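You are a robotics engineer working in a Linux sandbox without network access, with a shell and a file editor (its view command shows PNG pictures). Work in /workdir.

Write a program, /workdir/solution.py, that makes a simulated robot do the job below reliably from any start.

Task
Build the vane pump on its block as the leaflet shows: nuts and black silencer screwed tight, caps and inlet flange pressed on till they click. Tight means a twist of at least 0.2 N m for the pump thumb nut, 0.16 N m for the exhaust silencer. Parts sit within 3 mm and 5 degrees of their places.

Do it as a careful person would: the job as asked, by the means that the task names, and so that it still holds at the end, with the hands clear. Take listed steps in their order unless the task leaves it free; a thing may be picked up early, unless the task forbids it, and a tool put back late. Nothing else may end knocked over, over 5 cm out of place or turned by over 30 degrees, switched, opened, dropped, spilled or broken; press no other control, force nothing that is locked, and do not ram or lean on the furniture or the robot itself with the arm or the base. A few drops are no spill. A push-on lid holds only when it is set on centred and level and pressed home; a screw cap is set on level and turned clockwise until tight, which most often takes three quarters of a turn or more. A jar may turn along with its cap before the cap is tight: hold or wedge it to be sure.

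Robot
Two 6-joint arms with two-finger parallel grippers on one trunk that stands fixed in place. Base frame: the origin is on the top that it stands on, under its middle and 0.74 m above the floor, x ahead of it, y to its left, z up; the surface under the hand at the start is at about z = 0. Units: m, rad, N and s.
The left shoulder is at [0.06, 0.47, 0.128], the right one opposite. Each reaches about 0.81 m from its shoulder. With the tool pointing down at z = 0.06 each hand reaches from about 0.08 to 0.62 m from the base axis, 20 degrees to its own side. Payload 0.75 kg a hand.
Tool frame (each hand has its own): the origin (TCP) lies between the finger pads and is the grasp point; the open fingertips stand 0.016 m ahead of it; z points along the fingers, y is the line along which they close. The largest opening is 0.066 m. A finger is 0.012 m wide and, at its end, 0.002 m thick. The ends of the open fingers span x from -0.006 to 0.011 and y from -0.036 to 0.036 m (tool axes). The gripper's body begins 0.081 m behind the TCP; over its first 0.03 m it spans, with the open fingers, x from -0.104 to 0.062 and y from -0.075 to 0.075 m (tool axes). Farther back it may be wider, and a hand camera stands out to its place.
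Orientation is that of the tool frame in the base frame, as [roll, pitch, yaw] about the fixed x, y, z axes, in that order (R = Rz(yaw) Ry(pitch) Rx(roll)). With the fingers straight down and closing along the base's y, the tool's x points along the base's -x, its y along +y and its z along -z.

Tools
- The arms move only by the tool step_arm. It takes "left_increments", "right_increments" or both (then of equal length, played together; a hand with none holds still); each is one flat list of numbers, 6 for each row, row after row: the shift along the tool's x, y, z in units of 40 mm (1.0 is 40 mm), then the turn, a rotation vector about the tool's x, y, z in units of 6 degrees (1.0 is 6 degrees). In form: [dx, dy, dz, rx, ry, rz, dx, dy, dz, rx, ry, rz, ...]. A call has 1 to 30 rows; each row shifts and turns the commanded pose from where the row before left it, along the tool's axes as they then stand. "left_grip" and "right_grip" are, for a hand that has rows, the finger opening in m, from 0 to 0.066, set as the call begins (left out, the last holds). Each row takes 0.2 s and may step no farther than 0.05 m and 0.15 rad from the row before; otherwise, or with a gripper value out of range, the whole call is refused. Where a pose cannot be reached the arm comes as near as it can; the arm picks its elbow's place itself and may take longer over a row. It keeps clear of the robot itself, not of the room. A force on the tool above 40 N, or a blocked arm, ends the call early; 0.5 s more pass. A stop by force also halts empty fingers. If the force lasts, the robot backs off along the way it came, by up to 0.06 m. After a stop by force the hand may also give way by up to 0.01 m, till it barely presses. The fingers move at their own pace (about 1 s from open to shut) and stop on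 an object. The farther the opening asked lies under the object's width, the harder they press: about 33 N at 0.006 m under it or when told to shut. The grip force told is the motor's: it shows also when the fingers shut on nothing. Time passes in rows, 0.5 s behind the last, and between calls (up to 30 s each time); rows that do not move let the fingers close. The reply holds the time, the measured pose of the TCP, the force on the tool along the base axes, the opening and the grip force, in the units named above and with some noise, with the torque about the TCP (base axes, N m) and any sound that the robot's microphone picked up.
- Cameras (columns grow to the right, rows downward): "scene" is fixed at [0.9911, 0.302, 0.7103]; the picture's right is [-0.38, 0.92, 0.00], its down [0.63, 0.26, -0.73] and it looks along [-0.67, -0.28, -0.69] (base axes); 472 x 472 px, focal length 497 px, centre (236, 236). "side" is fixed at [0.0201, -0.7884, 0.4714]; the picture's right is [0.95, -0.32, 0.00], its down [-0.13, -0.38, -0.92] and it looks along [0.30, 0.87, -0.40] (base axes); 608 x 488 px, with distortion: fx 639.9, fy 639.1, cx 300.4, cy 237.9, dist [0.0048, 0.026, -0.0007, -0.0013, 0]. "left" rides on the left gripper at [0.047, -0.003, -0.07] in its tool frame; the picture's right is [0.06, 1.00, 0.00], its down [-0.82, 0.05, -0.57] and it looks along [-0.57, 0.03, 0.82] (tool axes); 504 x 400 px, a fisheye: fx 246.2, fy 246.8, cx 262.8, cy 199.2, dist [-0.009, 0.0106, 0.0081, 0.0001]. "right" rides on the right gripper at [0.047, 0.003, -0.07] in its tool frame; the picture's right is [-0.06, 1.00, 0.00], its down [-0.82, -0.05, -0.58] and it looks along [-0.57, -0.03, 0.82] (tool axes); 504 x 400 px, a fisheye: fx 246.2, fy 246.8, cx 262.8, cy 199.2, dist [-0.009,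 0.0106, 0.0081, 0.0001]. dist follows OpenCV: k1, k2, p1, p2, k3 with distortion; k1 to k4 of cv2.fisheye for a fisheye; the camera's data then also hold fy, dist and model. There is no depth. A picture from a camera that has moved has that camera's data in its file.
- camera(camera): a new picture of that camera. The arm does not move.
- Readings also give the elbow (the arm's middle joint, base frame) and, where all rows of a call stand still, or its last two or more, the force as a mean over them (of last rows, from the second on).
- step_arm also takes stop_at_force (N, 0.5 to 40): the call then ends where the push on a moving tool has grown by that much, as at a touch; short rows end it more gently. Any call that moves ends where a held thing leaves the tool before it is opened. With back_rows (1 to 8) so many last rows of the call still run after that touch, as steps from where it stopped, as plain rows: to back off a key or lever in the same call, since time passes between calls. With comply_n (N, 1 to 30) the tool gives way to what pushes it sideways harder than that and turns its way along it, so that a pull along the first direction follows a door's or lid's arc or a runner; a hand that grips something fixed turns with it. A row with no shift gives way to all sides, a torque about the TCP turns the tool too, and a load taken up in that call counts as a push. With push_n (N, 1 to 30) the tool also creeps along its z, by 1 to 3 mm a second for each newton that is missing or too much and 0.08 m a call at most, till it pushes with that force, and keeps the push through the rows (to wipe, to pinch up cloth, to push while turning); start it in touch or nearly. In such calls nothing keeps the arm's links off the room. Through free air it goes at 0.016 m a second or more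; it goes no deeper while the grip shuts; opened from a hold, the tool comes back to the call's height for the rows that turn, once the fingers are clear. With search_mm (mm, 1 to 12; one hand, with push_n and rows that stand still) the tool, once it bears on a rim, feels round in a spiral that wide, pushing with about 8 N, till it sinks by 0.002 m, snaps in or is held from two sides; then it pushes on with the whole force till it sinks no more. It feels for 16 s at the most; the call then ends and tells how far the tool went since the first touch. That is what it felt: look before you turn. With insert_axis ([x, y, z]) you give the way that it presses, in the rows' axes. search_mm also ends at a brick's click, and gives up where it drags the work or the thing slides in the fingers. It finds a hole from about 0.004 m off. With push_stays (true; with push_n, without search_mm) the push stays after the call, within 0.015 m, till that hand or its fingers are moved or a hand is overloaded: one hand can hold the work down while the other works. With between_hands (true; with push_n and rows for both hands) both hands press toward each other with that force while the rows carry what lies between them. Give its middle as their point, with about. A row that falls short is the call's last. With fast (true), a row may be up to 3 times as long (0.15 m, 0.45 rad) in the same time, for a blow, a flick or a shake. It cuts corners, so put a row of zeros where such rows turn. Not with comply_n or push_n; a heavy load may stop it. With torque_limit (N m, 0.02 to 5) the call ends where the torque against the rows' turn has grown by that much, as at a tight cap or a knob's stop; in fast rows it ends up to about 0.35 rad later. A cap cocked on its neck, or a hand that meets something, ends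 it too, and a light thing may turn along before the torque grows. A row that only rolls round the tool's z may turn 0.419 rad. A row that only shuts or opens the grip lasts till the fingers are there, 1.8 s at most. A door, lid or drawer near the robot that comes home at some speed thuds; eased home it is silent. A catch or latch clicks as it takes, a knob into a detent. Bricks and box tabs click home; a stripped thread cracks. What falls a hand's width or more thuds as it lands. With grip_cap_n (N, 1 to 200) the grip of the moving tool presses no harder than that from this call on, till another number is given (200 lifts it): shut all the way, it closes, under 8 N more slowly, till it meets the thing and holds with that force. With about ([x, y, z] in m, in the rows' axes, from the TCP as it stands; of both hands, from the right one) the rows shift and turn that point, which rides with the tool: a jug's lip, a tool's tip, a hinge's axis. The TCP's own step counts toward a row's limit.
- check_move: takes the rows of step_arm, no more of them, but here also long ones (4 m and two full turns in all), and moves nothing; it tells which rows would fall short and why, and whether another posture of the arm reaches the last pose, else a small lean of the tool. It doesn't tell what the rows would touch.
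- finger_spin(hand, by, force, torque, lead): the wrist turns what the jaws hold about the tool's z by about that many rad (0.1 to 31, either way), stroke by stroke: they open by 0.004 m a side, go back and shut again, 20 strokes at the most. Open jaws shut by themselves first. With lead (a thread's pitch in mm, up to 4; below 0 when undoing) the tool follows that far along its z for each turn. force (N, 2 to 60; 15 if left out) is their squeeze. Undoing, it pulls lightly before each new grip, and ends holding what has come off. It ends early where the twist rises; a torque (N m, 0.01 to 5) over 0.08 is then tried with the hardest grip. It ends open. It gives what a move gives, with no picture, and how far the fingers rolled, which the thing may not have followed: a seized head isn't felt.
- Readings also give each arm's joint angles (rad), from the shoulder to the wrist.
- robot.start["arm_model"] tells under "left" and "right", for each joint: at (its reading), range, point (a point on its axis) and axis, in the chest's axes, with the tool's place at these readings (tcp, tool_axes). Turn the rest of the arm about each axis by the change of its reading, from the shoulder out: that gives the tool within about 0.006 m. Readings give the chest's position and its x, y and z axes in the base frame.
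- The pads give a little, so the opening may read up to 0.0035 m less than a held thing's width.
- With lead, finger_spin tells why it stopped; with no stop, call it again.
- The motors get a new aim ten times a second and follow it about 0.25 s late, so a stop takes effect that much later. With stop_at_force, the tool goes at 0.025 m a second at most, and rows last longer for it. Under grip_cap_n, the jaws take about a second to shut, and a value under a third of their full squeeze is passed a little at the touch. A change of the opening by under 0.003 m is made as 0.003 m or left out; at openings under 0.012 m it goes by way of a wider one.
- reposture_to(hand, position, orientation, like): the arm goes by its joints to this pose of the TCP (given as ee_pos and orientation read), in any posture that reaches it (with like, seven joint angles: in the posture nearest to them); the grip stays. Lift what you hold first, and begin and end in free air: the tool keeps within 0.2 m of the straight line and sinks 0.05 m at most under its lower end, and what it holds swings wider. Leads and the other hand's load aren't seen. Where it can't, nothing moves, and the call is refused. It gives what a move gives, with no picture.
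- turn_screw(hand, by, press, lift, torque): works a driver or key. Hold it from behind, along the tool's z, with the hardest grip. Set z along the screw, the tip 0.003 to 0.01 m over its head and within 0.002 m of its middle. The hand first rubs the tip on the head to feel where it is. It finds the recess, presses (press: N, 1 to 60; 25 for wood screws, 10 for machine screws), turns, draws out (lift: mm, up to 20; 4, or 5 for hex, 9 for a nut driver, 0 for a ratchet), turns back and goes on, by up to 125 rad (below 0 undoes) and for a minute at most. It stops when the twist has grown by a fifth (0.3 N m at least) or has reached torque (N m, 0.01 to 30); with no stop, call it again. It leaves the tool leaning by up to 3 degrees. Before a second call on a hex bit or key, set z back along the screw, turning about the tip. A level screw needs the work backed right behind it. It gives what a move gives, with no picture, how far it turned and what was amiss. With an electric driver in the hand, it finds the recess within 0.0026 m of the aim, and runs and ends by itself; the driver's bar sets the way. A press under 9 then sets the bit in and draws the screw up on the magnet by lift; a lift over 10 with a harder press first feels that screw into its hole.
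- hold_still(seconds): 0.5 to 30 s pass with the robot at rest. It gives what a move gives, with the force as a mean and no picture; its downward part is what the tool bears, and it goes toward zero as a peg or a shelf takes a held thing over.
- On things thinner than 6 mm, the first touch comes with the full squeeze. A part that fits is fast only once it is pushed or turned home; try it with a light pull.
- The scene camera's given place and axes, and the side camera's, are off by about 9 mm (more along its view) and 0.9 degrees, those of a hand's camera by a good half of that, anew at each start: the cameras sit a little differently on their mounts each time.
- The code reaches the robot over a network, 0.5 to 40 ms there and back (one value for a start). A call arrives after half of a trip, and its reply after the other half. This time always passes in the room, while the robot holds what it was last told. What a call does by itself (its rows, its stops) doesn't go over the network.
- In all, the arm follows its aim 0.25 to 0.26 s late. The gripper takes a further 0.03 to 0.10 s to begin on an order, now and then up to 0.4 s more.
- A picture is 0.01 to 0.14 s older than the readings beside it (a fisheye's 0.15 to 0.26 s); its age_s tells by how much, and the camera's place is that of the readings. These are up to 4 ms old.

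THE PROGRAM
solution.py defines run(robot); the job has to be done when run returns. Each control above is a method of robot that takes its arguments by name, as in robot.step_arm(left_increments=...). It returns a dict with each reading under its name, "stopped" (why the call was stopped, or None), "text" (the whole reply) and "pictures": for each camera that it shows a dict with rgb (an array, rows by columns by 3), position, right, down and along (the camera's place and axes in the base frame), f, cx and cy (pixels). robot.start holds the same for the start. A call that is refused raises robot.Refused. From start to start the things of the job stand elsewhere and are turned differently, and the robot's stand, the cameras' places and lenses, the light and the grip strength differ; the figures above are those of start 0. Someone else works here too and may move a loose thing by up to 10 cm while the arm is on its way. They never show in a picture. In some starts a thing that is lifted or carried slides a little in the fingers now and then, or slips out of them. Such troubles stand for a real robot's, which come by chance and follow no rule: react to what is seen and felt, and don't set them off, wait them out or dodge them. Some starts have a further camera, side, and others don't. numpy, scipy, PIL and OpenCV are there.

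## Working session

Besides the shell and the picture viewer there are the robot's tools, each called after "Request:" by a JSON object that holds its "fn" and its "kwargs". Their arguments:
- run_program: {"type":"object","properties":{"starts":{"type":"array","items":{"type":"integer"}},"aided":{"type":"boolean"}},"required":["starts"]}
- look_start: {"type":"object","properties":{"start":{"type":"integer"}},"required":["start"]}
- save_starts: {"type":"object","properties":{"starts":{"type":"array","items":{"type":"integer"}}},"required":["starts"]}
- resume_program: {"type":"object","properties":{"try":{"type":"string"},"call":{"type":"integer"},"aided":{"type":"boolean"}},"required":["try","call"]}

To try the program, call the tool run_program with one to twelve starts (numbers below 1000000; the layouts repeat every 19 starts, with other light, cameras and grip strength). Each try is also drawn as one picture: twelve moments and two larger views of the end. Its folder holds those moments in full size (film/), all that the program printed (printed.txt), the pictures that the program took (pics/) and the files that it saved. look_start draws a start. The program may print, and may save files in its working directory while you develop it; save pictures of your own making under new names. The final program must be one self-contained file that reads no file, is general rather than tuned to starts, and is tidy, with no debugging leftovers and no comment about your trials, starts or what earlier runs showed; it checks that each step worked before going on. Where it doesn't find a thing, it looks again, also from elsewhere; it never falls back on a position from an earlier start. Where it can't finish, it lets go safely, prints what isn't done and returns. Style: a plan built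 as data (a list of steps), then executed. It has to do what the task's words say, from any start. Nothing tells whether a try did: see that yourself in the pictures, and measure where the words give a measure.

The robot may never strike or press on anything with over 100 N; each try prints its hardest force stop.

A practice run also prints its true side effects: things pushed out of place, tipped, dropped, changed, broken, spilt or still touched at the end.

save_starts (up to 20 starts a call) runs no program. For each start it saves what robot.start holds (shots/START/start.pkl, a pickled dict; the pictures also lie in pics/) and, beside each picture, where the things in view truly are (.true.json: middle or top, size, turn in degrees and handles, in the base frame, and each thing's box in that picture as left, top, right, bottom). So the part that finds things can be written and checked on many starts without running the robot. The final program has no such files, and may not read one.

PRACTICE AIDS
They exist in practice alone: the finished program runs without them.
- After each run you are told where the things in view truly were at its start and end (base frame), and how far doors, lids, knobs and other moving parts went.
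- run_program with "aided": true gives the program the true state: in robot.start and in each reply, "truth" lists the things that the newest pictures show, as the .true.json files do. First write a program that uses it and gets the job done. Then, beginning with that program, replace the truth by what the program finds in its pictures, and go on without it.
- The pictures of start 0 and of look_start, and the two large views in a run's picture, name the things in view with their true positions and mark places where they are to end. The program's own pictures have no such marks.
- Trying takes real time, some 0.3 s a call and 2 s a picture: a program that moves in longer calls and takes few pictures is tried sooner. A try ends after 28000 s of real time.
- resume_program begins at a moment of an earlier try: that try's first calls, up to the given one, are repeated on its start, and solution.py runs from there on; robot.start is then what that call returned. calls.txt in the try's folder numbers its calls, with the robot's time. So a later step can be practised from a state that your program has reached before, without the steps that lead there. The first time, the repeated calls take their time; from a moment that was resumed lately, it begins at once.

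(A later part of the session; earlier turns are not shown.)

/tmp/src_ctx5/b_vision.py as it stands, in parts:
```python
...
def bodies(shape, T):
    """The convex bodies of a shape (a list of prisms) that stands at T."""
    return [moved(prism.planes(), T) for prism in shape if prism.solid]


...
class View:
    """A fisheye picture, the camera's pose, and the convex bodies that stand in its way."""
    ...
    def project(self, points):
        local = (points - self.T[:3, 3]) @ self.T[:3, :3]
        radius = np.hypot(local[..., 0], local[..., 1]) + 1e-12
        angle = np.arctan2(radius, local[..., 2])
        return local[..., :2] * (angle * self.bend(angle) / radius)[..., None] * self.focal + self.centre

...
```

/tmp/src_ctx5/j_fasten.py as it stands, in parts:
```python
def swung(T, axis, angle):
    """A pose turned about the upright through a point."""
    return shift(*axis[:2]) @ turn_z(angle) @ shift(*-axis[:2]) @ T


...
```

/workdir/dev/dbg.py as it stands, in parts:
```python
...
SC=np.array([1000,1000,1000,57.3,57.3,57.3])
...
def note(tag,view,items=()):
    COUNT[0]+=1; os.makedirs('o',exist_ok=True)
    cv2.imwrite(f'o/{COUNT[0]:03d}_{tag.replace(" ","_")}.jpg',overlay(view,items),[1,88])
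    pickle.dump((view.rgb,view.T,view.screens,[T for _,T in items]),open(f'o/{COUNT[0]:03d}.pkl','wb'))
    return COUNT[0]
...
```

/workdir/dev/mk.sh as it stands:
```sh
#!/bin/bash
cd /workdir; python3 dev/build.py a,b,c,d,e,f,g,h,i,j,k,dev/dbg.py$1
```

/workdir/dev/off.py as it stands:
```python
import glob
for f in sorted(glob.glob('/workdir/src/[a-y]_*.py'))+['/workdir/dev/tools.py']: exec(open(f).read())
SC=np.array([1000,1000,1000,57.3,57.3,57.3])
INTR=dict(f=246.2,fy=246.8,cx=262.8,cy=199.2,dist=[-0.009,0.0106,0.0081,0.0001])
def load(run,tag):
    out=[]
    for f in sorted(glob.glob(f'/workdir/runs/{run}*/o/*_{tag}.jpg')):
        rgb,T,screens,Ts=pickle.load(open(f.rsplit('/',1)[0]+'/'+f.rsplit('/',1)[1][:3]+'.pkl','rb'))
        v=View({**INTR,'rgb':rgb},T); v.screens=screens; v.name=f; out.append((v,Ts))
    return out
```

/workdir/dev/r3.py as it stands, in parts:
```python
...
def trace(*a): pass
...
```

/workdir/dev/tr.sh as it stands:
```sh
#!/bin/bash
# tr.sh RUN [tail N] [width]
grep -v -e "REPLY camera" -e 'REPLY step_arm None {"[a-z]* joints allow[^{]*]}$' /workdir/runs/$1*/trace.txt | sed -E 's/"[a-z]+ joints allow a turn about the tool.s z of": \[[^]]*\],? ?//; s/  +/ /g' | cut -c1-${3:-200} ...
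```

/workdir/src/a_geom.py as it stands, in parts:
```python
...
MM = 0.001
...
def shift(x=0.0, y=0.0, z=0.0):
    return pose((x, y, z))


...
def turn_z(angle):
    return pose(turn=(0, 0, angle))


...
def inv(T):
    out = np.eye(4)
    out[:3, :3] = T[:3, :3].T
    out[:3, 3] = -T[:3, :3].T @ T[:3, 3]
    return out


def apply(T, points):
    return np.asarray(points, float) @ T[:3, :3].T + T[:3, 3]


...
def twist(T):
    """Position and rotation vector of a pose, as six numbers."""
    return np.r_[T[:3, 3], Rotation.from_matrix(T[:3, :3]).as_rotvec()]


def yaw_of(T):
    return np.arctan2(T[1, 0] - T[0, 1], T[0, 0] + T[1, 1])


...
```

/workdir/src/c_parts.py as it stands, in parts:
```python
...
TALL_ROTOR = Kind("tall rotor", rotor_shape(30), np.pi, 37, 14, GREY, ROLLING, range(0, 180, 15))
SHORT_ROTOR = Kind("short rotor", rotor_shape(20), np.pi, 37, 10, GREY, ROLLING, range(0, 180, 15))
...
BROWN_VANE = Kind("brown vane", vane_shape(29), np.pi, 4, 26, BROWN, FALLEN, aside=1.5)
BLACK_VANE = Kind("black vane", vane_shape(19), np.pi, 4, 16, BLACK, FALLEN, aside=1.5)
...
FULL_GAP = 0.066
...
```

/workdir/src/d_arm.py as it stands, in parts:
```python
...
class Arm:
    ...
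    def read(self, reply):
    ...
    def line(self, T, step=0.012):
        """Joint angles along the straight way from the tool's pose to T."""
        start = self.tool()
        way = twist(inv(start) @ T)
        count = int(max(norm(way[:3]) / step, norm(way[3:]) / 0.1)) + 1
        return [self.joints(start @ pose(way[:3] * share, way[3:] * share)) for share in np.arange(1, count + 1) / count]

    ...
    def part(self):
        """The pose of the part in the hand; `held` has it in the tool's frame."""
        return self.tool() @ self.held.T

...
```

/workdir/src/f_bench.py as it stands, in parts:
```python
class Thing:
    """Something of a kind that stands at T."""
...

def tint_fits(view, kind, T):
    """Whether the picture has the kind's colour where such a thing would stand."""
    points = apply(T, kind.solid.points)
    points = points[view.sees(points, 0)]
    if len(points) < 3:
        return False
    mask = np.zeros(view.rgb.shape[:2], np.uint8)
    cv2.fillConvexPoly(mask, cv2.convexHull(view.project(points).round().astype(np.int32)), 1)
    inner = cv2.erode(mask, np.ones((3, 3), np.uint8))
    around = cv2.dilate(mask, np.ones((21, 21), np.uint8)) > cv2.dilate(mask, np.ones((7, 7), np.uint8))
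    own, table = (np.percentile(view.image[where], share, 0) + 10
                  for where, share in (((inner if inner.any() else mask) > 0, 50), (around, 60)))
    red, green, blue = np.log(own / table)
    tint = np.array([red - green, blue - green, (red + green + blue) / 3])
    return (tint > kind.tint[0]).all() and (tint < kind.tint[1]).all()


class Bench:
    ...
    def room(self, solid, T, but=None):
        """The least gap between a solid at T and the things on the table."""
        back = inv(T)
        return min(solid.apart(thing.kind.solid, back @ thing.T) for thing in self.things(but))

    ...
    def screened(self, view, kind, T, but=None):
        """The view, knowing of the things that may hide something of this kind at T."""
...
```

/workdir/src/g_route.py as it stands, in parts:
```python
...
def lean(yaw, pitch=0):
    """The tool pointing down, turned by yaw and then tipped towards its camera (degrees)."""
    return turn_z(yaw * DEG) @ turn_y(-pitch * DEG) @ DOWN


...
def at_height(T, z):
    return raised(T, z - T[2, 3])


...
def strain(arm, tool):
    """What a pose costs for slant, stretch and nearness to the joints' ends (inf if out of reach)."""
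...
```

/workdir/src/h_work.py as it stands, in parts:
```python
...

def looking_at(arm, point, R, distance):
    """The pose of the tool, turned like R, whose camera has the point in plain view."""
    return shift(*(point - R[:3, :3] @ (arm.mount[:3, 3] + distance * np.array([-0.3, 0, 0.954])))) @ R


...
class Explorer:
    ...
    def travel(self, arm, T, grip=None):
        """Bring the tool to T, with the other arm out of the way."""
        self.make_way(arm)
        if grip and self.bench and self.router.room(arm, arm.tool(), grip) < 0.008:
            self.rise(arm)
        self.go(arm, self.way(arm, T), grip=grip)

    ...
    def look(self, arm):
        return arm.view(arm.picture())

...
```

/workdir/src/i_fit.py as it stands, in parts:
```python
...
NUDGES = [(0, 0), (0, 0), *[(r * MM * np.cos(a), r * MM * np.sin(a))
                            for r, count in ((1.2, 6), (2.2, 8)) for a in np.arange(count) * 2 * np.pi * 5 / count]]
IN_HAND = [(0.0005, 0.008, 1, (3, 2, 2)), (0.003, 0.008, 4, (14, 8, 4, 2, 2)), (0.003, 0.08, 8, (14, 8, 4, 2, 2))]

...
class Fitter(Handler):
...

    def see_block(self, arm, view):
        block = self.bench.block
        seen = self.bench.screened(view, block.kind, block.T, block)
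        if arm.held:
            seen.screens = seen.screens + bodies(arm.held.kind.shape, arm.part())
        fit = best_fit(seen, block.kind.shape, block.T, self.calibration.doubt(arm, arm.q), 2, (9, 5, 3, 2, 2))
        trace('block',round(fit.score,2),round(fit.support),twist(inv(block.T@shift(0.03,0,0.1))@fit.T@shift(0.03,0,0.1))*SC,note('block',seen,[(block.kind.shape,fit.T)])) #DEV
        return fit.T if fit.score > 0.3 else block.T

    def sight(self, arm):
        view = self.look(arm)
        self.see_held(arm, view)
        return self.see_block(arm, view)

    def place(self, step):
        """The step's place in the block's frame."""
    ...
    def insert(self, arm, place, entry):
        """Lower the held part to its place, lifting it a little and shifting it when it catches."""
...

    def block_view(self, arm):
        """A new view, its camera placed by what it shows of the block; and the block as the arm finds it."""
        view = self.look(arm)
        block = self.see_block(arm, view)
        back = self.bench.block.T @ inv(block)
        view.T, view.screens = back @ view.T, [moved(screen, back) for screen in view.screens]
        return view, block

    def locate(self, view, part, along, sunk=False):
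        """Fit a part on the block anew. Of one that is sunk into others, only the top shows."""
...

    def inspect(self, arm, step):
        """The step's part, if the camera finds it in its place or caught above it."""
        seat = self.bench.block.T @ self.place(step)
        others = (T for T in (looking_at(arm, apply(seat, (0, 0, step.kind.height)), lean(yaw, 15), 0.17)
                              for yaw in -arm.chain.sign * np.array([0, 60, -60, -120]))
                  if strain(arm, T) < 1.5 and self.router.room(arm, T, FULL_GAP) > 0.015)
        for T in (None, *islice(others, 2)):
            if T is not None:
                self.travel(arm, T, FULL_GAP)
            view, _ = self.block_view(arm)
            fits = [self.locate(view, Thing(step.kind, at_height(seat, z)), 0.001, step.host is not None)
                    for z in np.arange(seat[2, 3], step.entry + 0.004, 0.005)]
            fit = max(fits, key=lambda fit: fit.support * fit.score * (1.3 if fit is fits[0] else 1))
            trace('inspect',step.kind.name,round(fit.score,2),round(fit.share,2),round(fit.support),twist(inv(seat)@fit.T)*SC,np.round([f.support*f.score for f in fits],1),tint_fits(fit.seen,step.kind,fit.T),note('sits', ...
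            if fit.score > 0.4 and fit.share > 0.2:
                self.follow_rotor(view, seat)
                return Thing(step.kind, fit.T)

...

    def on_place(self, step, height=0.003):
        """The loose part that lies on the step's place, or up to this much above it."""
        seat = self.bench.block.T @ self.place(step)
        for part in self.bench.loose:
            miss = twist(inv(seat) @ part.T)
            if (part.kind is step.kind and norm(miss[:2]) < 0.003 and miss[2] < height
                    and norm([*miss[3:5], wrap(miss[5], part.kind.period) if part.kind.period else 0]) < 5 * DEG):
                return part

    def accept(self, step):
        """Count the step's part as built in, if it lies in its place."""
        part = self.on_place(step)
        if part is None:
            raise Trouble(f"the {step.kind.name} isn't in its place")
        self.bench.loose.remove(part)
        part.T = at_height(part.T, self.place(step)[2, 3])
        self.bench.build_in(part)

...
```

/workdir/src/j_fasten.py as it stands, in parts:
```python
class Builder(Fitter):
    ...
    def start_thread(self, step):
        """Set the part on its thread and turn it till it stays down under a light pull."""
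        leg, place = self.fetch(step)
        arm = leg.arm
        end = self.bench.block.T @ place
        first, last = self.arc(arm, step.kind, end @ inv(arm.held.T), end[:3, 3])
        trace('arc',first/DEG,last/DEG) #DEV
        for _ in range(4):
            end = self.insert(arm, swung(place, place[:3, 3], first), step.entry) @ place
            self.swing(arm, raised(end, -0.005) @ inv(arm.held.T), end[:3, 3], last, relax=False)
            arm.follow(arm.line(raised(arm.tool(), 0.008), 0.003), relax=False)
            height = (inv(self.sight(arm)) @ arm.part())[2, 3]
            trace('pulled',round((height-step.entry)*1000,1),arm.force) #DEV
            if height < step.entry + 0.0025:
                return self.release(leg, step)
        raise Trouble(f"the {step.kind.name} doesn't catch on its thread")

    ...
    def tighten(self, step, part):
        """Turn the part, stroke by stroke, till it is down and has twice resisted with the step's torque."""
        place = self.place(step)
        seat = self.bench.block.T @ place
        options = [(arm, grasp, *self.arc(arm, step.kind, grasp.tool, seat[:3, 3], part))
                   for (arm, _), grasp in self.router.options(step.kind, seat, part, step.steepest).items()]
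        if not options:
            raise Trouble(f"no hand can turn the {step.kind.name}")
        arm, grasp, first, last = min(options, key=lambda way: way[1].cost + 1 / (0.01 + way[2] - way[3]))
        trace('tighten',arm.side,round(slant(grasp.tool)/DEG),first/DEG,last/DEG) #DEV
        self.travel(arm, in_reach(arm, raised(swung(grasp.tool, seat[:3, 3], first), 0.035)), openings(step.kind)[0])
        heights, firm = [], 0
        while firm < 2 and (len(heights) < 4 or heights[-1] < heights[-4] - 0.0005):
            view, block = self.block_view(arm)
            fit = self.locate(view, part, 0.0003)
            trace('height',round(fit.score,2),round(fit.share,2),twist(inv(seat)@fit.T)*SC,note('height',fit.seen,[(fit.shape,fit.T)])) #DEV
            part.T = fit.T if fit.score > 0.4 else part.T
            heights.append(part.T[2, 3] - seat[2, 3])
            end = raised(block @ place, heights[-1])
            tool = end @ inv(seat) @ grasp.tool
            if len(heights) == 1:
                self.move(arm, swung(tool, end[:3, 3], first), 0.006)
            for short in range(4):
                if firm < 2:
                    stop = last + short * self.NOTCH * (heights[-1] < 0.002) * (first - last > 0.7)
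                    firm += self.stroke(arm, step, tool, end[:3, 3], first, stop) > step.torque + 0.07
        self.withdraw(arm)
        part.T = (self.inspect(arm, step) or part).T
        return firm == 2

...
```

View /workdir/v/a.png

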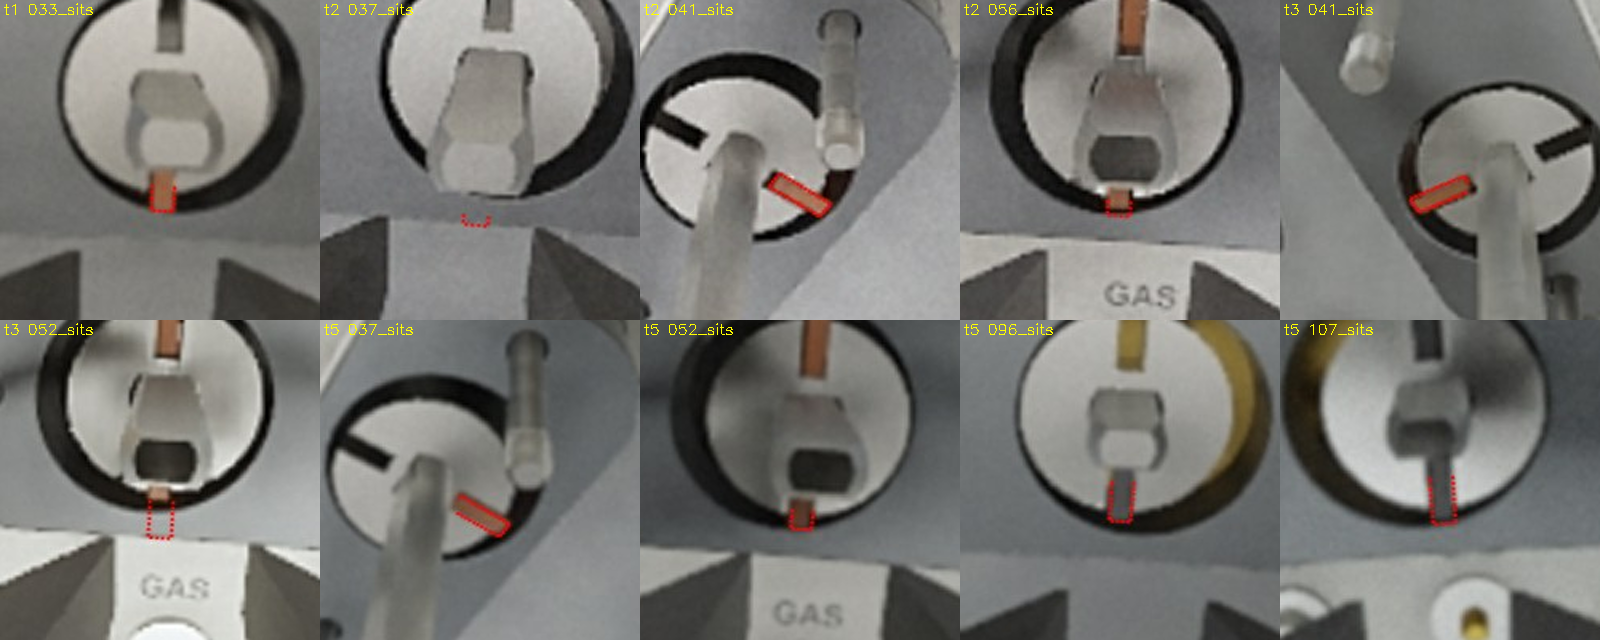

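```bash
cd /workdir && dev/tr.sh 033_start5 1000 150 | sed -n '/===== 10/,$p' | grep -v -e settle -e CHECK -e " block " -e " held " | awk '/===== 11/{skip=1} /===== 12/{skip=0} !skip' | cut -c1-130 | head -190
```

```text
[399] ===== 10 screw the pump thumb nut 794.0
[399] route pump thumb nut ['left 7/8 (0.1,0.4) [ 0.29 -0.04]']
[404] refit pump thumb nut 0.81 0.98 [ 0.26 -0.41 0.62 -0.02 0.02 -0. ] 119
[406] refit pump thumb nut 0.8 0.97 [-0.02 -0.12 0.49 -0.01 -0.01 -0. ] 120
[413] arc 45.0 -45.0
[420] lower 107 [-0. -0.23 6.99] [ 10.9 -29.8 8.9]
[421] INSERTED [ 0.54 -0.12 0.78 -0.51 -0.12 0.03]
[424] pulled 6.5 [-11.6 23.4 -8.4]
[433] lower 108 [-0.02 -0.65 5.62] [ 11. -29.9 7.8]
[434] lower 107 [ 0.17 -0.81 7.58] [-0.4 1.6 3. ]
[435] INSERTED [-0.03 -0.37 0.76 -0.79 -0.1 0.14]
[438] pulled 2.6 [-8.5 17.4 -7.1]
[447] lower 108 [ 0.77 -0.01 6.29] [ 12.4 -29.5 7.2]
[448] INSERTED [ 0.49 0.1 0.86 -0.74 -0.02 0.18]
[451] pulled 5.5 [-13.5 25.3 -9.2]
[459] lower 109 [ 0.18 -0.26 4.69] [ 11.7 -30.4 7. ]
[460] lower 107 [ 0.52 -0.22 7.06] [ 2.4 -7.9 15.8]
[461] INSERTED [ 0.19 -0.84 0.85 -0.95 -0.25 -0.06]
[464] pulled 5.5 [-12.5 26.5 -8.9]
[464] TROUBLE the pump thumb nut doesn't catch on its thread
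[475] route pump thumb nut ['left 8/8 (0.1,0.4) [ 0.29 -0.04]']
[479] refit pump thumb nut 0.83 0.98 [-0.45 -0.02 0.49 0. -0.01 -0. ] 155
[481] refit pump thumb nut 0.78 0.98 [ 0.07 0.15 0.95 0.02 0.01 -0. ] 156
[486] arc 37.49999999999999 -52.5
[493] lower 109 [-0.56 1. 4.19] [ 9.7 -25.3 4.6]
[494] lower 107 [-0.35 0.89 5.72] [-10.4 21.6 3.1]
[495] INSERTED [-0.75 1.71 -0.64 -0.45 0.1 -0.34]
[498] pulled -0.5 [-13. 27.6 -14.3]
[503] inspect pump thumb nut 0.75 0.98 18 [-1.72 0.06 4.58 -0.07 -0.03 -0. ] [13.4 16.7 16.5] True 167
[503] tighten right 0 45.0 -45.0
[506] height 0.81 0.98 [-1.86 0.04 6.81 -0.07 -0.03 -0. ] 169
[509] shut 0.0248 32.5 [-2.35 1.29 1. ]
[510] turned 0.056 [10.3 24.3 4.7] 0.0248 [-0.72 0.63 0.41]
[514] shut 0.0248 32.8 [-1.86 0.21 -1.21]
[515] turned 0.066 [ 9.4 18.9 2.7] 0.0248 [-1.72 0.86 -1.45]
[519] shut 0.0248 33.0 [-1.77 -0.46 -2.19]
[520] turned 0.009 [ 9.9 22.4 2.3] 0.0248 [-2.53 0.27 -2.66]
[524] shut 0.0248 32.5 [-1.96 0.02 -1.72]
[525] turned 0.025 [ 8.5 20.5 2.4] 0.0248 [-2.14 0.55 -2.18]
[528] height 0.77 0.98 [-2.09 0.92 5.44 -0.09 -0.05 -0. ] 171
[530] shut 0.0248 33.0 [-1.29 -0.18 0.83]
[531] turned 0.045 [ 3.9 12.3 -0.1] 0.0248 [-2.5 0.78 0.51]
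[535] shut 0.0248 33.2 [-1.39 -0.48 0.42]
[536] turned 0.007 [ 7.7 19.1 3.3] 0.0248 [-2.91 0.61 0.05]
[540] shut 0.0248 32.8 [-1.57 0.33 -0.03]
[541] turned 0.065 [ 7.6 20.8 2.3] 0.0248 [-2.01 0.67 -0.02]
[545] shut 0.0245 32.9 [-1.67 0.83 -0.13]
[546] turned 0.041 [ 8.6 20.3 2.5] 0.0245 [-1.7 0.87 -0.51]
[549] height 0.86 0.98 [-2.1 0.91 4.45 -0.1 -0.06 0. ] 173
[551] shut 0.0245 32.8 [-2.21 1.04 -0.38]
[552] turned 0.068 [10. 20.8 2.5] 0.0245 [-1.47 0.99 -0.9 ]
[557] shut 0.0241 32.8 [-2.39 1.85 -1.66]
[558] turned 0.051 [11.4 22.5 2.9] 0.0241 [-0.36 0.79 -1.91]
[562] shut 0.0245 33.1 [-2.12 0.84 -0.8 ]
[563] turned 0.092 [ 4.2 12.5 -3.1] 0.0245 [-1.47 0.89 -0.9 ]
[568] shut 0.0245 33.0 [-1.93 0.44 -0.82]
[569] turned 0.048 [ 8.7 20.6 3.3] 0.0245 [-1.87 0.82 -1.06]
[572] height 0.81 0.98 [-2.14 0.91 3.46 -0.1 -0.07 0. ] 175
[574] shut 0.0241 33.0 [-2.29 1.32 -0.81]
[575] turned 0.037 [10.2 22.8 3.2] 0.0241 [-1.23 1.44 -1.3 ]
[579] shut 0.0245 32.9 [-1.81 0.12 -0.96]
[580] turned 0.041 [ 9.7 21.3 3.8] 0.0245 [-2.44 0.97 -1.35]
[584] shut 0.0241 33.2 [-2. 0.83 -1.33]
[585] turned 0.014 [ 8.1 17.5 0.6] 0.0241 [-2.04 1.15 -1.78]
[589] shut 0.0245 32.9 [-2.09 1.03 -0.7 ]
[590] turned 0.025 [ 9.2 21.6 5. ] 0.0245 [-1.65 1.15 -1.08]
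[593] height 0.84 0.98 [-2.16 0.87 2.52 -0.11 -0.08 0. ] 177
[595] shut 0.0245 33.0 [-2.19 1.32 -0.58]
[596] turned 0.037 [ 9.1 18.5 2.5] 0.0245 [-1.25 1.24 -0.98]
[600] shut 0.0245 33.0 [-2.47 2.4 -0.58]
[601] turned -0.012 [11. 23.5 3.2] 0.0245 [-0.33 1.44 -1.17]
[605] shut 0.0245 32.7 [-1.62 0.01 -0.64]
[606] turned 0.066 [ 6.2 16.9 2. ] 0.0245 [-2.57 0.87 -0.85]
[610] shut 0.0245 33.3 [-2.09 1.12 -0.88]
[611] turned 0.052 [ 9.4 22.1 4. ] 0.0245 [-1.25 1.23 -1.3 ]
[614] height 0.77 0.98 [-2.21 0.92 1.52 -0.11 -0.09 0. ] 179
[616] shut 0.0245 33.6 [-2.35 1.29 -1.11]
[617] turned 0.029 [ 6.3 13.4 -3.9] 0.0245 [-1.48 1.15 -1.72]
[621] shut 0.0245 32.9 [-2.16 0.59 -1.33]
[622] turned 0.331 [ 9.3 19.9 0.1] 0.0245 [-1.78 1.14 -1.88]
[626] shut 0.0248 33.0 [-2.15 1.49 -0.3 ]
[627] turned 0.443 [10.3 22.1 3.1] 0.0248 [-2.13 1.01 -1.69]
[632] inspect pump thumb nut 0.74 0.99 18 [-1.42 0.7 -0.26 0.03 -0.12 0. ] [13.2 12.8 8.8] False 181
[824] ===== 12 screw the exhaust silencer 1585.5
[824] route exhaust silencer ['right 45/45 (0.9,0.8) [ 0.28 -0.2 ]', 'right 0/0 (0.0,0.0) [ 0.22 -0.05]']
[830] refit exhaust silencer 0.74 0.88 [-1.6 -0.1 0.24 0.07 -0.11 0. ] 213
[832] refit exhaust silencer 0.84 1.0 [-0.36 -1.08 -0.19 -0.36 -0.05 0.02] 214
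[848] route exhaust silencer ['right 0/0 (0.0,0.0) [ 0.22 -0.05]']
[852] refit exhaust silencer 0.73 0.99 [ 0.15 -0.83 0.24 -0.02 0.17 -0. ] 217
[854] refit exhaust silencer 0.7 0.99 [-0.09 1.15 0.79 0.08 0.07 0. ] 218
[859] arc 22.5 -52.5
[867] lower 34 [-0.28 -0.09 3.98] [ 1.3 7. 17.2]
[868] lower 33 [-0.22 0.01 5.34] [ 1.4 8. 18.1]
[869] INSERTED [ 0.42 0.02 -0.91 0.05 0.16 0.27]
[872] pulled 0.0 [ -4.7 -11.4 -36.2]
[877] inspect exhaust silencer 0.72 0.99 30 [-0.16 0.45 3.25 -0.21 -0.27 0. ] [21.6 21.8] True 229
[877] rotor 0.0 [28.84 5.77 34. 0.01 -0.07 0.44]
[877] tighten left 0 14.999999999999998 -74.99999999999999
[882] height 0.64 0.99 [ 1.01 -0.05 5.19 -0.2 -0.2 -0. ] 231
[885] shut 0.0304 20.1 [ 0.32 -0.82 3.34]
[886] turned 0.082 [ 6.1 -23.6 3.5] 0.0304 [0.01 0.26 2.85]
[890] shut 0.0304 19.6 [ 0.01 -1.34 0.03]
[891] turned 0.051 [ 5.6 -20.2 1.3] 0.0304 [-0.71 0.33 -0.26]
[896] shut 0.0304 19.7 [ 0.21 -0.93 0.63]
[897] turned 0.022 [ 6.2 -25.6 1.9] 0.0304 [-0.41 0.23 0.14]
[902] shut 0.0308 19.7 [ 0.6 -0.36 -2.09]
[903] turned 0.059 [ 8. -27. 1.1] 0.0308 [ 0.39 -0.09 -2.77]
[906] height 0.77 0.99 [ 0.78 0.02 4.46 -0.2 -0.15 -0. ] 233
[910] shut 0.0308 19.7 [ 0.71 0.88 -0.95]
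[911] turned 0.058 [ 9.4 -29.3 0.4] 0.0308 [ 0.65 -0.16 -1.44]
[916] shut 0.0308 22.2 [-0.39 -0.7 0.47]
[917] turned 0.095 [ 4.5 -12.2 -2.6] 0.0308 [-0.45 0.55 0.06]
[923] shut 0.0308 19.6 [ 0.01 -0.21 -0.33]
[924] turned 0.028 [ 9. -26.8 1.5] 0.0308 [-0.05 0.55 -0.73]
[930] shut 0.0304 19.9 [ 0.71 0.79 -0.34]
[931] turned 0.04 [ 3.4 -7.6 -8.9] 0.0304 [ 0.76 -0.36 -0.83]
[934] height 0.81 0.99 [ 0.33 -0.03 3.38 -0.19 -0.15 -0. ] 235
[937] shut 0.0304 19.4 [-0.36 -0.35 0.55]
[938] turned 0.086 [ 2. -4.5 -5.6] 0.0304 [-0.76 0.85 0.2 ]
[943] shut 0.0304 22.1 [-0.47 -0.16 -0.46]
[944] turned 0.069 [ 4.9 -19.4 -0.3] 0.0304 [-0.36 0.64 -1.01]
[948] shut 0.0304 19.8 [-0.67 -0.25 0.64]
[949] turned 0.048 [ 7. -25.2 1.6] 0.0304 [-0.86 0.85 0.2 ]
[953] shut 0.0304 19.2 [-1.06 -1.15 1.15]
[954] turned 0.48 [-0.5 -6.9 -1.7] 0.0308 [-5.37 3.24 0.69]
[957] height 0.76 0.99 [ 1.02 0.03 1.26 -0.17 -0.06 -0. ] 237
[960] shut 0.0308 20.2 [ 0.03 -1.19 3.28]
[961] turned 0.628 [-2.2 -3.9 5.9] 0.0276 [-9.91 5.04 1.56]
[965] shut 0.0308 19.5 [ 0.01 -1.01 -0.34]
[966] turned 0.313 [ 7.4 -24.3 1.7] 0.0304 [-0.93 0.46 -0.61]
[971] inspect exhaust silencer 0.8 0.99 33 [ 0.06 0.16 0.53 -0.02 0.08 0. ] [26. 24.1] True 239
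[971] rotor 0.0 [28.84 5.77 34. 0.01 -0.07 0.44]
[971] ===== 13 press the shaft cap 1868.4
[971] route shaft cap ['right 4/4 (0.1,0.2) [0.29 0.01]']
[978] refit shaft cap 0.8 1.0 [-0.61 -0.26 1.2 0.01 -0.07 0. ] 240
[980] refit shaft cap 0.74 1.0 [ 1.52 -0.59 -0.06 0.11 -0.05 0. ] 241
[993] lower 115 [0.26 1.12 1.64] [12.1 26.4 5.6]
[994] lower 110 [-0.29 1.36 6.09] [ 5.1 10.3 0.3]
[995] INSERTED [-0.12 0.67 1.55 0.79 -0.5 -0.05]
[996] pressed 0.005 [-0.6 1.3 13.2] [-0.96 0.75 0.45]
[997] REPLY step_arm None {'heard': 'snap'}
[997] pressed 0.009 snap [ 2.4 9. 22.1] [-1.57 0.45 -0.55]
[1002] inspect shaft cap 0.81 0.96 15 [-1.77 -0.17 0.76 0.04 -0.06 0. ] [12.3 11.7 7.6] False 250
[1002] ===== 14 press the ballast cap 1927.4
[1002] route ballast cap ['right 7/8 (0.1,0.3) [0.22 0. ]']
[1006] refit ballast cap 0.76 0.99 [-0.12 -0.73 0.9 0.01 -0.16 0. ] 251
[1008] refit ballast cap 0.84 0.99 [ 0.51 0.64 0.54 0.01 -0.16 0. ] 252
[1022] lower 40 [0.45 1.62 0.84] [1.5 5.6 5.5]
[1023] lower 32 [-0.95 0.72 1.13] [-0.4 1.5 7.7]
[1024] INSERTED [ 0.24 0.81 -4.72 0.26 -0.71 -0.43]
[1025] pressed 0.005 [ 0.3 -1. 12.2] [-0.69 -0.31 0.17]
[1026] REPLY step_arm None {'heard': 'snap'}
[1026] pressed 0.009 snap [ 0.1 3.6 19.3] [-1.08 -1.07 -0.54]
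[1031] inspect ballast cap 0.84 1.0 14 [-0.81 -0.09 1.43 -0.01 -0. -0. ] [11.3 10.9 6.8 3.7] True 261
[1031] rotor 0.0 [28.84 5.77 34. 0.01 -0.07 0.44]
[1031] ===== 15 press the inlet flange 1978.5
[1031] route inlet flange ['left 0/0 (0.0,0.0) [0.22 0.05]']
[1037] refit inlet flange 0.86 1.0 [ 0.57 -0.42 -0.1 0. 0. -0. ] 262
[1039] refit inlet flange 0.82 0.98 [0.04 0.12 0.88 0.11 0.06 0. ] 263
[1053] lower 41 [-1.54 -0.47 0.41] [ 1.1 -3.7 6. ]
[1054] lower 33 [-1.09 -0.29 2.06] [-0.8 -1.7 8.9]
[1055] INSERTED [-0.44 -0.09 -3.92 -0.07 0.21 -0.08]
[1056] pressed 0.005 [ 1.2 -5. 15.6] [ 0.84 -1.07 0.66]
[1057] REPLY step_arm None {'heard': 'snap'}
[1057] pressed 0.009 snap [ 2.9 -4.1 19.1] [ 0.4 -0.42 -0.95]
[1062] inspect inlet flange 0.62 0.98 16 [-0.19 0.28 -0.43 0.04 0.01 0. ] [10.1 8.3 8.4 0.9] True 272
[1062] rotor 0.0 [28.84 5.77 34. 0.01 -0.07 0.44]
```

```bash
cd /workdir && python3 - <<'E'
import re
def sub(f,a,b):
    s=open(f).read(); assert s.count(a)==1,(f,a,s.count(a)); open(f,'w').write(s.replace(a,b))
sub('src/h_work.py','''def looking_at(arm, point, R, distance):
    """The pose of the tool, turned like R, whose camera has the point in plain view."""
    return shift(*(point - R[:3, :3] @ (arm.mount[:3, 3] + distance * np.array([-0.3, 0, 0.954])))) @ R
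''','''def looking_at(arm, point, R, distance, along=(-0.3, 0, 0.954)):
    """The pose of the tool, turned like R, whose camera has the point this far off along this line."""
    return shift(*(point - R[:3, :3] @ (arm.mount[:3, 3] + distance * np.array(along)))) @ R
''')
sub('src/f_bench.py','''def tint_fits(view, kind, T):
    """Whether the picture has the kind's colour where such a thing would stand."""
    points = apply(T, kind.solid.points)
''','''def tint_fits(view, kind, T, lowest=0):
    """Whether the picture has the kind's colour where such a thing, from this height up, would stand."""
    points = apply(T, kind.solid.points[kind.solid.points[:, 2] >= lowest])
''')
sub('src/i_fit.py','''    def see_block(self, arm, view):
        block = self.bench.block
        seen = self.bench.screened(view, block.kind, block.T, block)
        if arm.held:
            seen.screens = seen.screens + bodies(arm.held.kind.shape, arm.part())
''','''    def see_block(self, arm, view, part):
        """The block's pose as this arm finds it, in a view that shows the part before it."""
        block = self.bench.block
        seen = self.bench.screened(view, block.kind, block.T, block)
        seen.screens = seen.screens + bodies(part.kind.shape, part.T)
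''')
sub('src/i_fit.py','''        return self.see_block(arm, view)

    def place''','''        return self.see_block(arm, view, Thing(arm.held.kind, arm.part()))

    def place''')
sub('src/i_fit.py','''    def block_view(self, arm):
        """A new view, its camera placed by what it shows of the block; and the block as the arm finds it."""
        view = self.look(arm)
        block = self.see_block(arm, view)
''','''    def block_view(self, arm, part):
        """A new view, its camera placed by what it shows of the block; and the block as the arm finds it."""
        view = self.look(arm)
        block = self.see_block(arm, view, part)
''')
s=open('src/i_fit.py').read()
a=s.index('    def inspect('); b=s.index('    def on_place(')
s=s[:a]+'''    def viewpoints(self, arm, point, overhead):
        """Poses from which the hand's camera sees a point on the block: aslant, or from right above."""
        for yaw in -arm.chain.sign * np.array([0, 60, -60, -120, 120]):
            T = (looking_at(arm, point, lean(yaw), 0.17, (0, 0, 1)) if overhead
                 else looking_at(arm, point, lean(yaw, 15), 0.17))
            if strain(arm, T) < 1.5 and self.router.room(arm, T, FULL_GAP) > 0.015:
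                yield T

    def inspect(self, arm, step):
        """The step's part, if the camera finds it in its place or caught above it."""
        kind, seat, sunk = step.kind, self.bench.block.T @ self.place(step), step.host is not None
        for T in (None, *islice(self.viewpoints(arm, apply(seat, (0, 0, kind.height)), sunk), 2)):
            if T is not None:
                self.travel(arm, T, FULL_GAP)
            view, _ = self.block_view(arm, Thing(kind, seat))
            fits = [self.locate(view, Thing(kind, at_height(seat, z)), 0.001, sunk)
                    for z in np.arange(seat[2, 3], seat[2, 3] + MM if sunk else step.entry + 0.004, 0.005)]
            fit = max(fits, key=lambda fit: fit.support * fit.score * (1.3 if fit is fits[0] else 1))
            trace('inspect',step.kind.name,round(fit.score,2),round(fit.share,2),round(fit.support),twist(inv(seat)@fit.T)*SC,np.round([f.support*f.score for f in fits],1),tint_fits(fit.seen,step.kind,fit.T,kind.height-MM),note('sits',fit.seen,[(fit.shape,fit.T)])) #DEV
            if sunk and fit.share > 0.55 and tint_fits(view, kind, fit.T, kind.height - MM):
                fit.T = at_height(fit.T, seat[2, 3])
            elif sunk or fit.share < 0.2:
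                continue
            if fit.score > 0.4:
                self.follow_rotor(view, seat)
                return Thing(kind, fit.T)

    def follow_rotor(self, view, seat):
        """A rotor has play on its shaft: see how the one beside this seat stands now."""
        for rotor in self.bench.built:
            if rotor.kind in (TALL_ROTOR, SHORT_ROTOR) and (np.abs(rotor.T - seat)[:3, 3] < (0.02, 0.02, 0.005)).all():
                fit = self.locate(view, rotor, 0.0005, True)
                trace('rotor',round(fit.score,2),twist(inv(self.bench.block.T)@fit.T)*SC) #DEV
                if fit.score > 0.4:
                    rotor.T = at_height(fit.T, rotor.T[2, 3])

'''+s[b:]
open('src/i_fit.py','w').write(s)
sub('src/i_fit.py','''        part.T = at_height(part.T, self.place(step)[2, 3])
''','''        seat = self.bench.block.T @ self.place(step)
        part.T = shift(*seat[:3, 3] + np.clip((part.T - seat)[:3, 3], -PLAY, PLAY)) @ turn_z(yaw_of(part.T))
''')
sub('src/i_fit.py','''IN_HAND = ''','''PLAY = np.array([0.9, 0.9, 0]) * MM
IN_HAND = ''')
sub('src/j_fasten.py','''            view, block = self.block_view(arm)
            fit = self.locate(view, part, 0.0003)
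''','''            view, block = self.block_view(arm, part)
            fit = self.locate(view, Thing(step.kind, at_height(seat, part.T[2, 3])), 0.0006)
''')
sub('src/j_fasten.py','''        for _ in range(4):
            end = self.insert(arm, swung(place, place[:3, 3], first), step.entry) @ place
''','''        for nudge in NUDGES[:8]:
            aim = shift(*nudge) @ place
            end = self.insert(arm, swung(aim, aim[:3, 3], first), step.entry) @ aim
''')
E
grep -n "PLAY" src/*.py; cat dev/build.py; cat dev/tools.py | head -40
```

```text
src/d_arm.py:72:    PLAY = np.array([0.0007, 0.0008, 0.001, 0.0015, 0.0015, 0.002])
src/d_arm.py:273:                weight = np.linalg.inv(2 * fit.covariance + floor + (own[:, :6] * Arm.PLAY ** 2) @ own[:, :6].T)
src/i_fit.py:7:PLAY = np.array([0.9, 0.9, 0]) * MM
src/i_fit.py:277:        part.T = shift(*seat[:3, 3] + np.clip((part.T - seat)[:3, 3], -PLAY, PLAY)) @ turn_z(yaw_of(part.T))
import sys,glob,re
files=sys.argv[1].split(',')
out=''
for f in files:
    f=f if '/' in f else glob.glob(f'/workdir/src/{f}_*.py')[0]
    out+=open(f).read()
if len(sys.argv)>2:
    out=''.join(l for l in out.splitlines(True) if not l.rstrip().endswith('#DEV'))
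open('/workdir/solution.py','w').write(out)
compile(out,'solution.py','exec')
print(len(out.splitlines()),'lines')
import pickle,sys,glob
sys.path.insert(0,'/workdir/dev')
from mont import mont
np.set_printoptions(precision=3,suppress=True,linewidth=170)
def given(pic):
    T=np.eye(4); T[:3,:3]=Rotation.from_matrix(np.array([pic['right'],pic['down'],pic['along']]).T).as_matrix(); T[:3,3]=pic['position']; return T
def readT(r,s):
    T=np.eye(4); T[:3,:3]=Rotation.from_euler('xyz',r[s+'_orientation']).as_matrix(); T[:3,3]=r[s+'_ee_pos']; return T
def overlay(view,items,scale=3,crop=None,pad=15):
    im=cv2.resize(view.rgb[:,:,::-1],None,fx=scale,fy=scale,interpolation=cv2.INTER_CUBIC); allp=[]
    for k,(shape,T) in enumerate(items):
        pts,tg,piece,w,seen=visible_edges(shape,apply(inv(T),view.T[:3,3]))
        P=apply(T,pts[seen]); P=P[view.sees(P)]
        uv=view.project(P); allp.append(uv)
        for u in (uv+0.5)*scale-0.5: cv2.circle(im,(int(u[0]*16),int(u[1]*16)),10,[(0,0,255),(0,255,0),(255,0,255),(255,255,0)][k%4],-1,cv2.LINE_AA,4)
    if crop=='auto':
        a=np.concatenate(allp)
        if len(a)==0: return im
        lo=np.maximum(a.min(0)-pad,0).astype(int); hi=(a.max(0)+pad).astype(int); crop=(*lo,*hi)
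    if crop: im=im[crop[1]*scale:crop[3]*scale,crop[0]*scale:crop[2]*scale]
    return im
def pics(run): return [l for l in pickle.load(open(f'/workdir/runs/{run}/log.pkl','rb')) if l[0]=='pic']
class DView(View):
    "offline view: fingers masked by darkness"
    def __init__(s,pic,T):
        super().__init__(pic,T)
        d=(cv2.GaussianBlur(s.rgb.max(2),(0,0),1)<0.45*np.percentile(s.rgb.max(2),70)).astype(np.uint8)
        d=cv2.morphologyEx(d,cv2.MORPH_OPEN,np.ones((5,5),np.uint8))
        n,lab,st,_=cv2.connectedComponentsWithStats(d)
        big=np.isin(lab,[i for i in range(1,n) if st[i,4]>7000]).astype(np.uint8)
        s.mask=cv2.dilate(big,np.ones((11,11),np.uint8))
    def sees(s,pts,margin=1.5*MM):
        ok=super().sees(pts,margin); uv=s.project(pts[ok]).astype(int); ok[ok]=s.mask[uv[:,1],uv[:,0]]==0
        return ok
def bundle(make,d,keys,views,Ts,spread,reaches=(4,3,2,2,2),dprior=3.0,guess=None):
    d=dict(d); Ts=list(Ts); nk=len(keys); guess=guess or list(Ts)
    for reach in reaches:
        shape=make(d); alts=[make({**d,k:d[k]+1e-4}) for k in keys]
        data=[]
        for v,T in zip(views,Ts):
```

```bash
cd /workdir && cat > dev/t1.py <<'E'
exec(open('/workdir/dev/off.py').read())
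def tint(view,kind,T,lowest):
    points = apply(T, kind.solid.points[kind.solid.points[:, 2] >= lowest])
    mask = np.zeros(view.rgb.shape[:2], np.uint8)
    cv2.fillConvexPoly(mask, cv2.convexHull(view.project(points).round().astype(np.int32)), 1)
    inner = cv2.erode(mask, np.ones((3, 3), np.uint8))
    around = cv2.dilate(mask, np.ones((21, 21), np.uint8)) > cv2.dilate(mask, np.ones((7, 7), np.uint8))
    own, table = (np.percentile(view.image[where], share, 0) + 10
                  for where, share in (((inner if inner.any() else mask) > 0, 50), (around, 60)))
    red, green, blue = np.log(own / table)
    return np.array([red - green, blue - green, (red + green + blue) / 3])
for run,n,kind in (('033_start5',37,BROWN_VANE),('033_start5',52,BROWN_VANE),('033_start5',96,BLACK_VANE),('033_start5',107,BLACK_VANE),('033_start2',41,BROWN_VANE),('033_start3',41,BROWN_VANE)):
    rgb,T,scr,Ts=pickle.load(open(f'/workdir/runs/{run}/o/{n:03d}.pkl','rb'))
    v=View({**INTR,'rgb':rgb},T); P=Ts[0]
    s=1 if P[0,3]<0.29 else -1
    O=max((P@shift(d*0.0292) for d in (1,-1)),key=lambda X:-abs(X[0,3]-0.29))
    print(run,n,tint(v,kind,P,kind.height-MM),tint_fits(v,kind,P,kind.height-MM),'other',tint(v,kind,O,kind.height-MM),tint_fits(v,kind,O,kind.height-MM))
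E
python3 dev/t1.py; dev/mk.sh
```

```text
033_start5 37 [ 0.325 -0.213 -0.14 ] True other [ 0.    -0.057 -1.614] False
033_start5 52 [ 0.315 -0.214 -0.544] True other [ 0.364 -0.285 -0.176] True
033_start5 96 [-0.001  0.015 -0.415] True other [ 0.129 -0.515 -0.525] False
033_start5 107 [ 0.023 -0.021 -0.481] True other [-0.01   0.029 -0.564] True
033_start2 41 [ 0.299 -0.223 -0.163] True other [ 0.063 -0.047 -1.615] False
033_start3 41 [ 0.357 -0.271 -0.224] True other [ 0.049 -0.106 -1.384] False
1977 lines
```

```bash
cd /workdir && sed -i 's/^BLACK = .*/BLACK = ((-0.1, -0.1, -2.0), (0.1, 0.1, -0.2))/' src/c_parts.py && dev/mk.sh
```

```text
1977 lines
```

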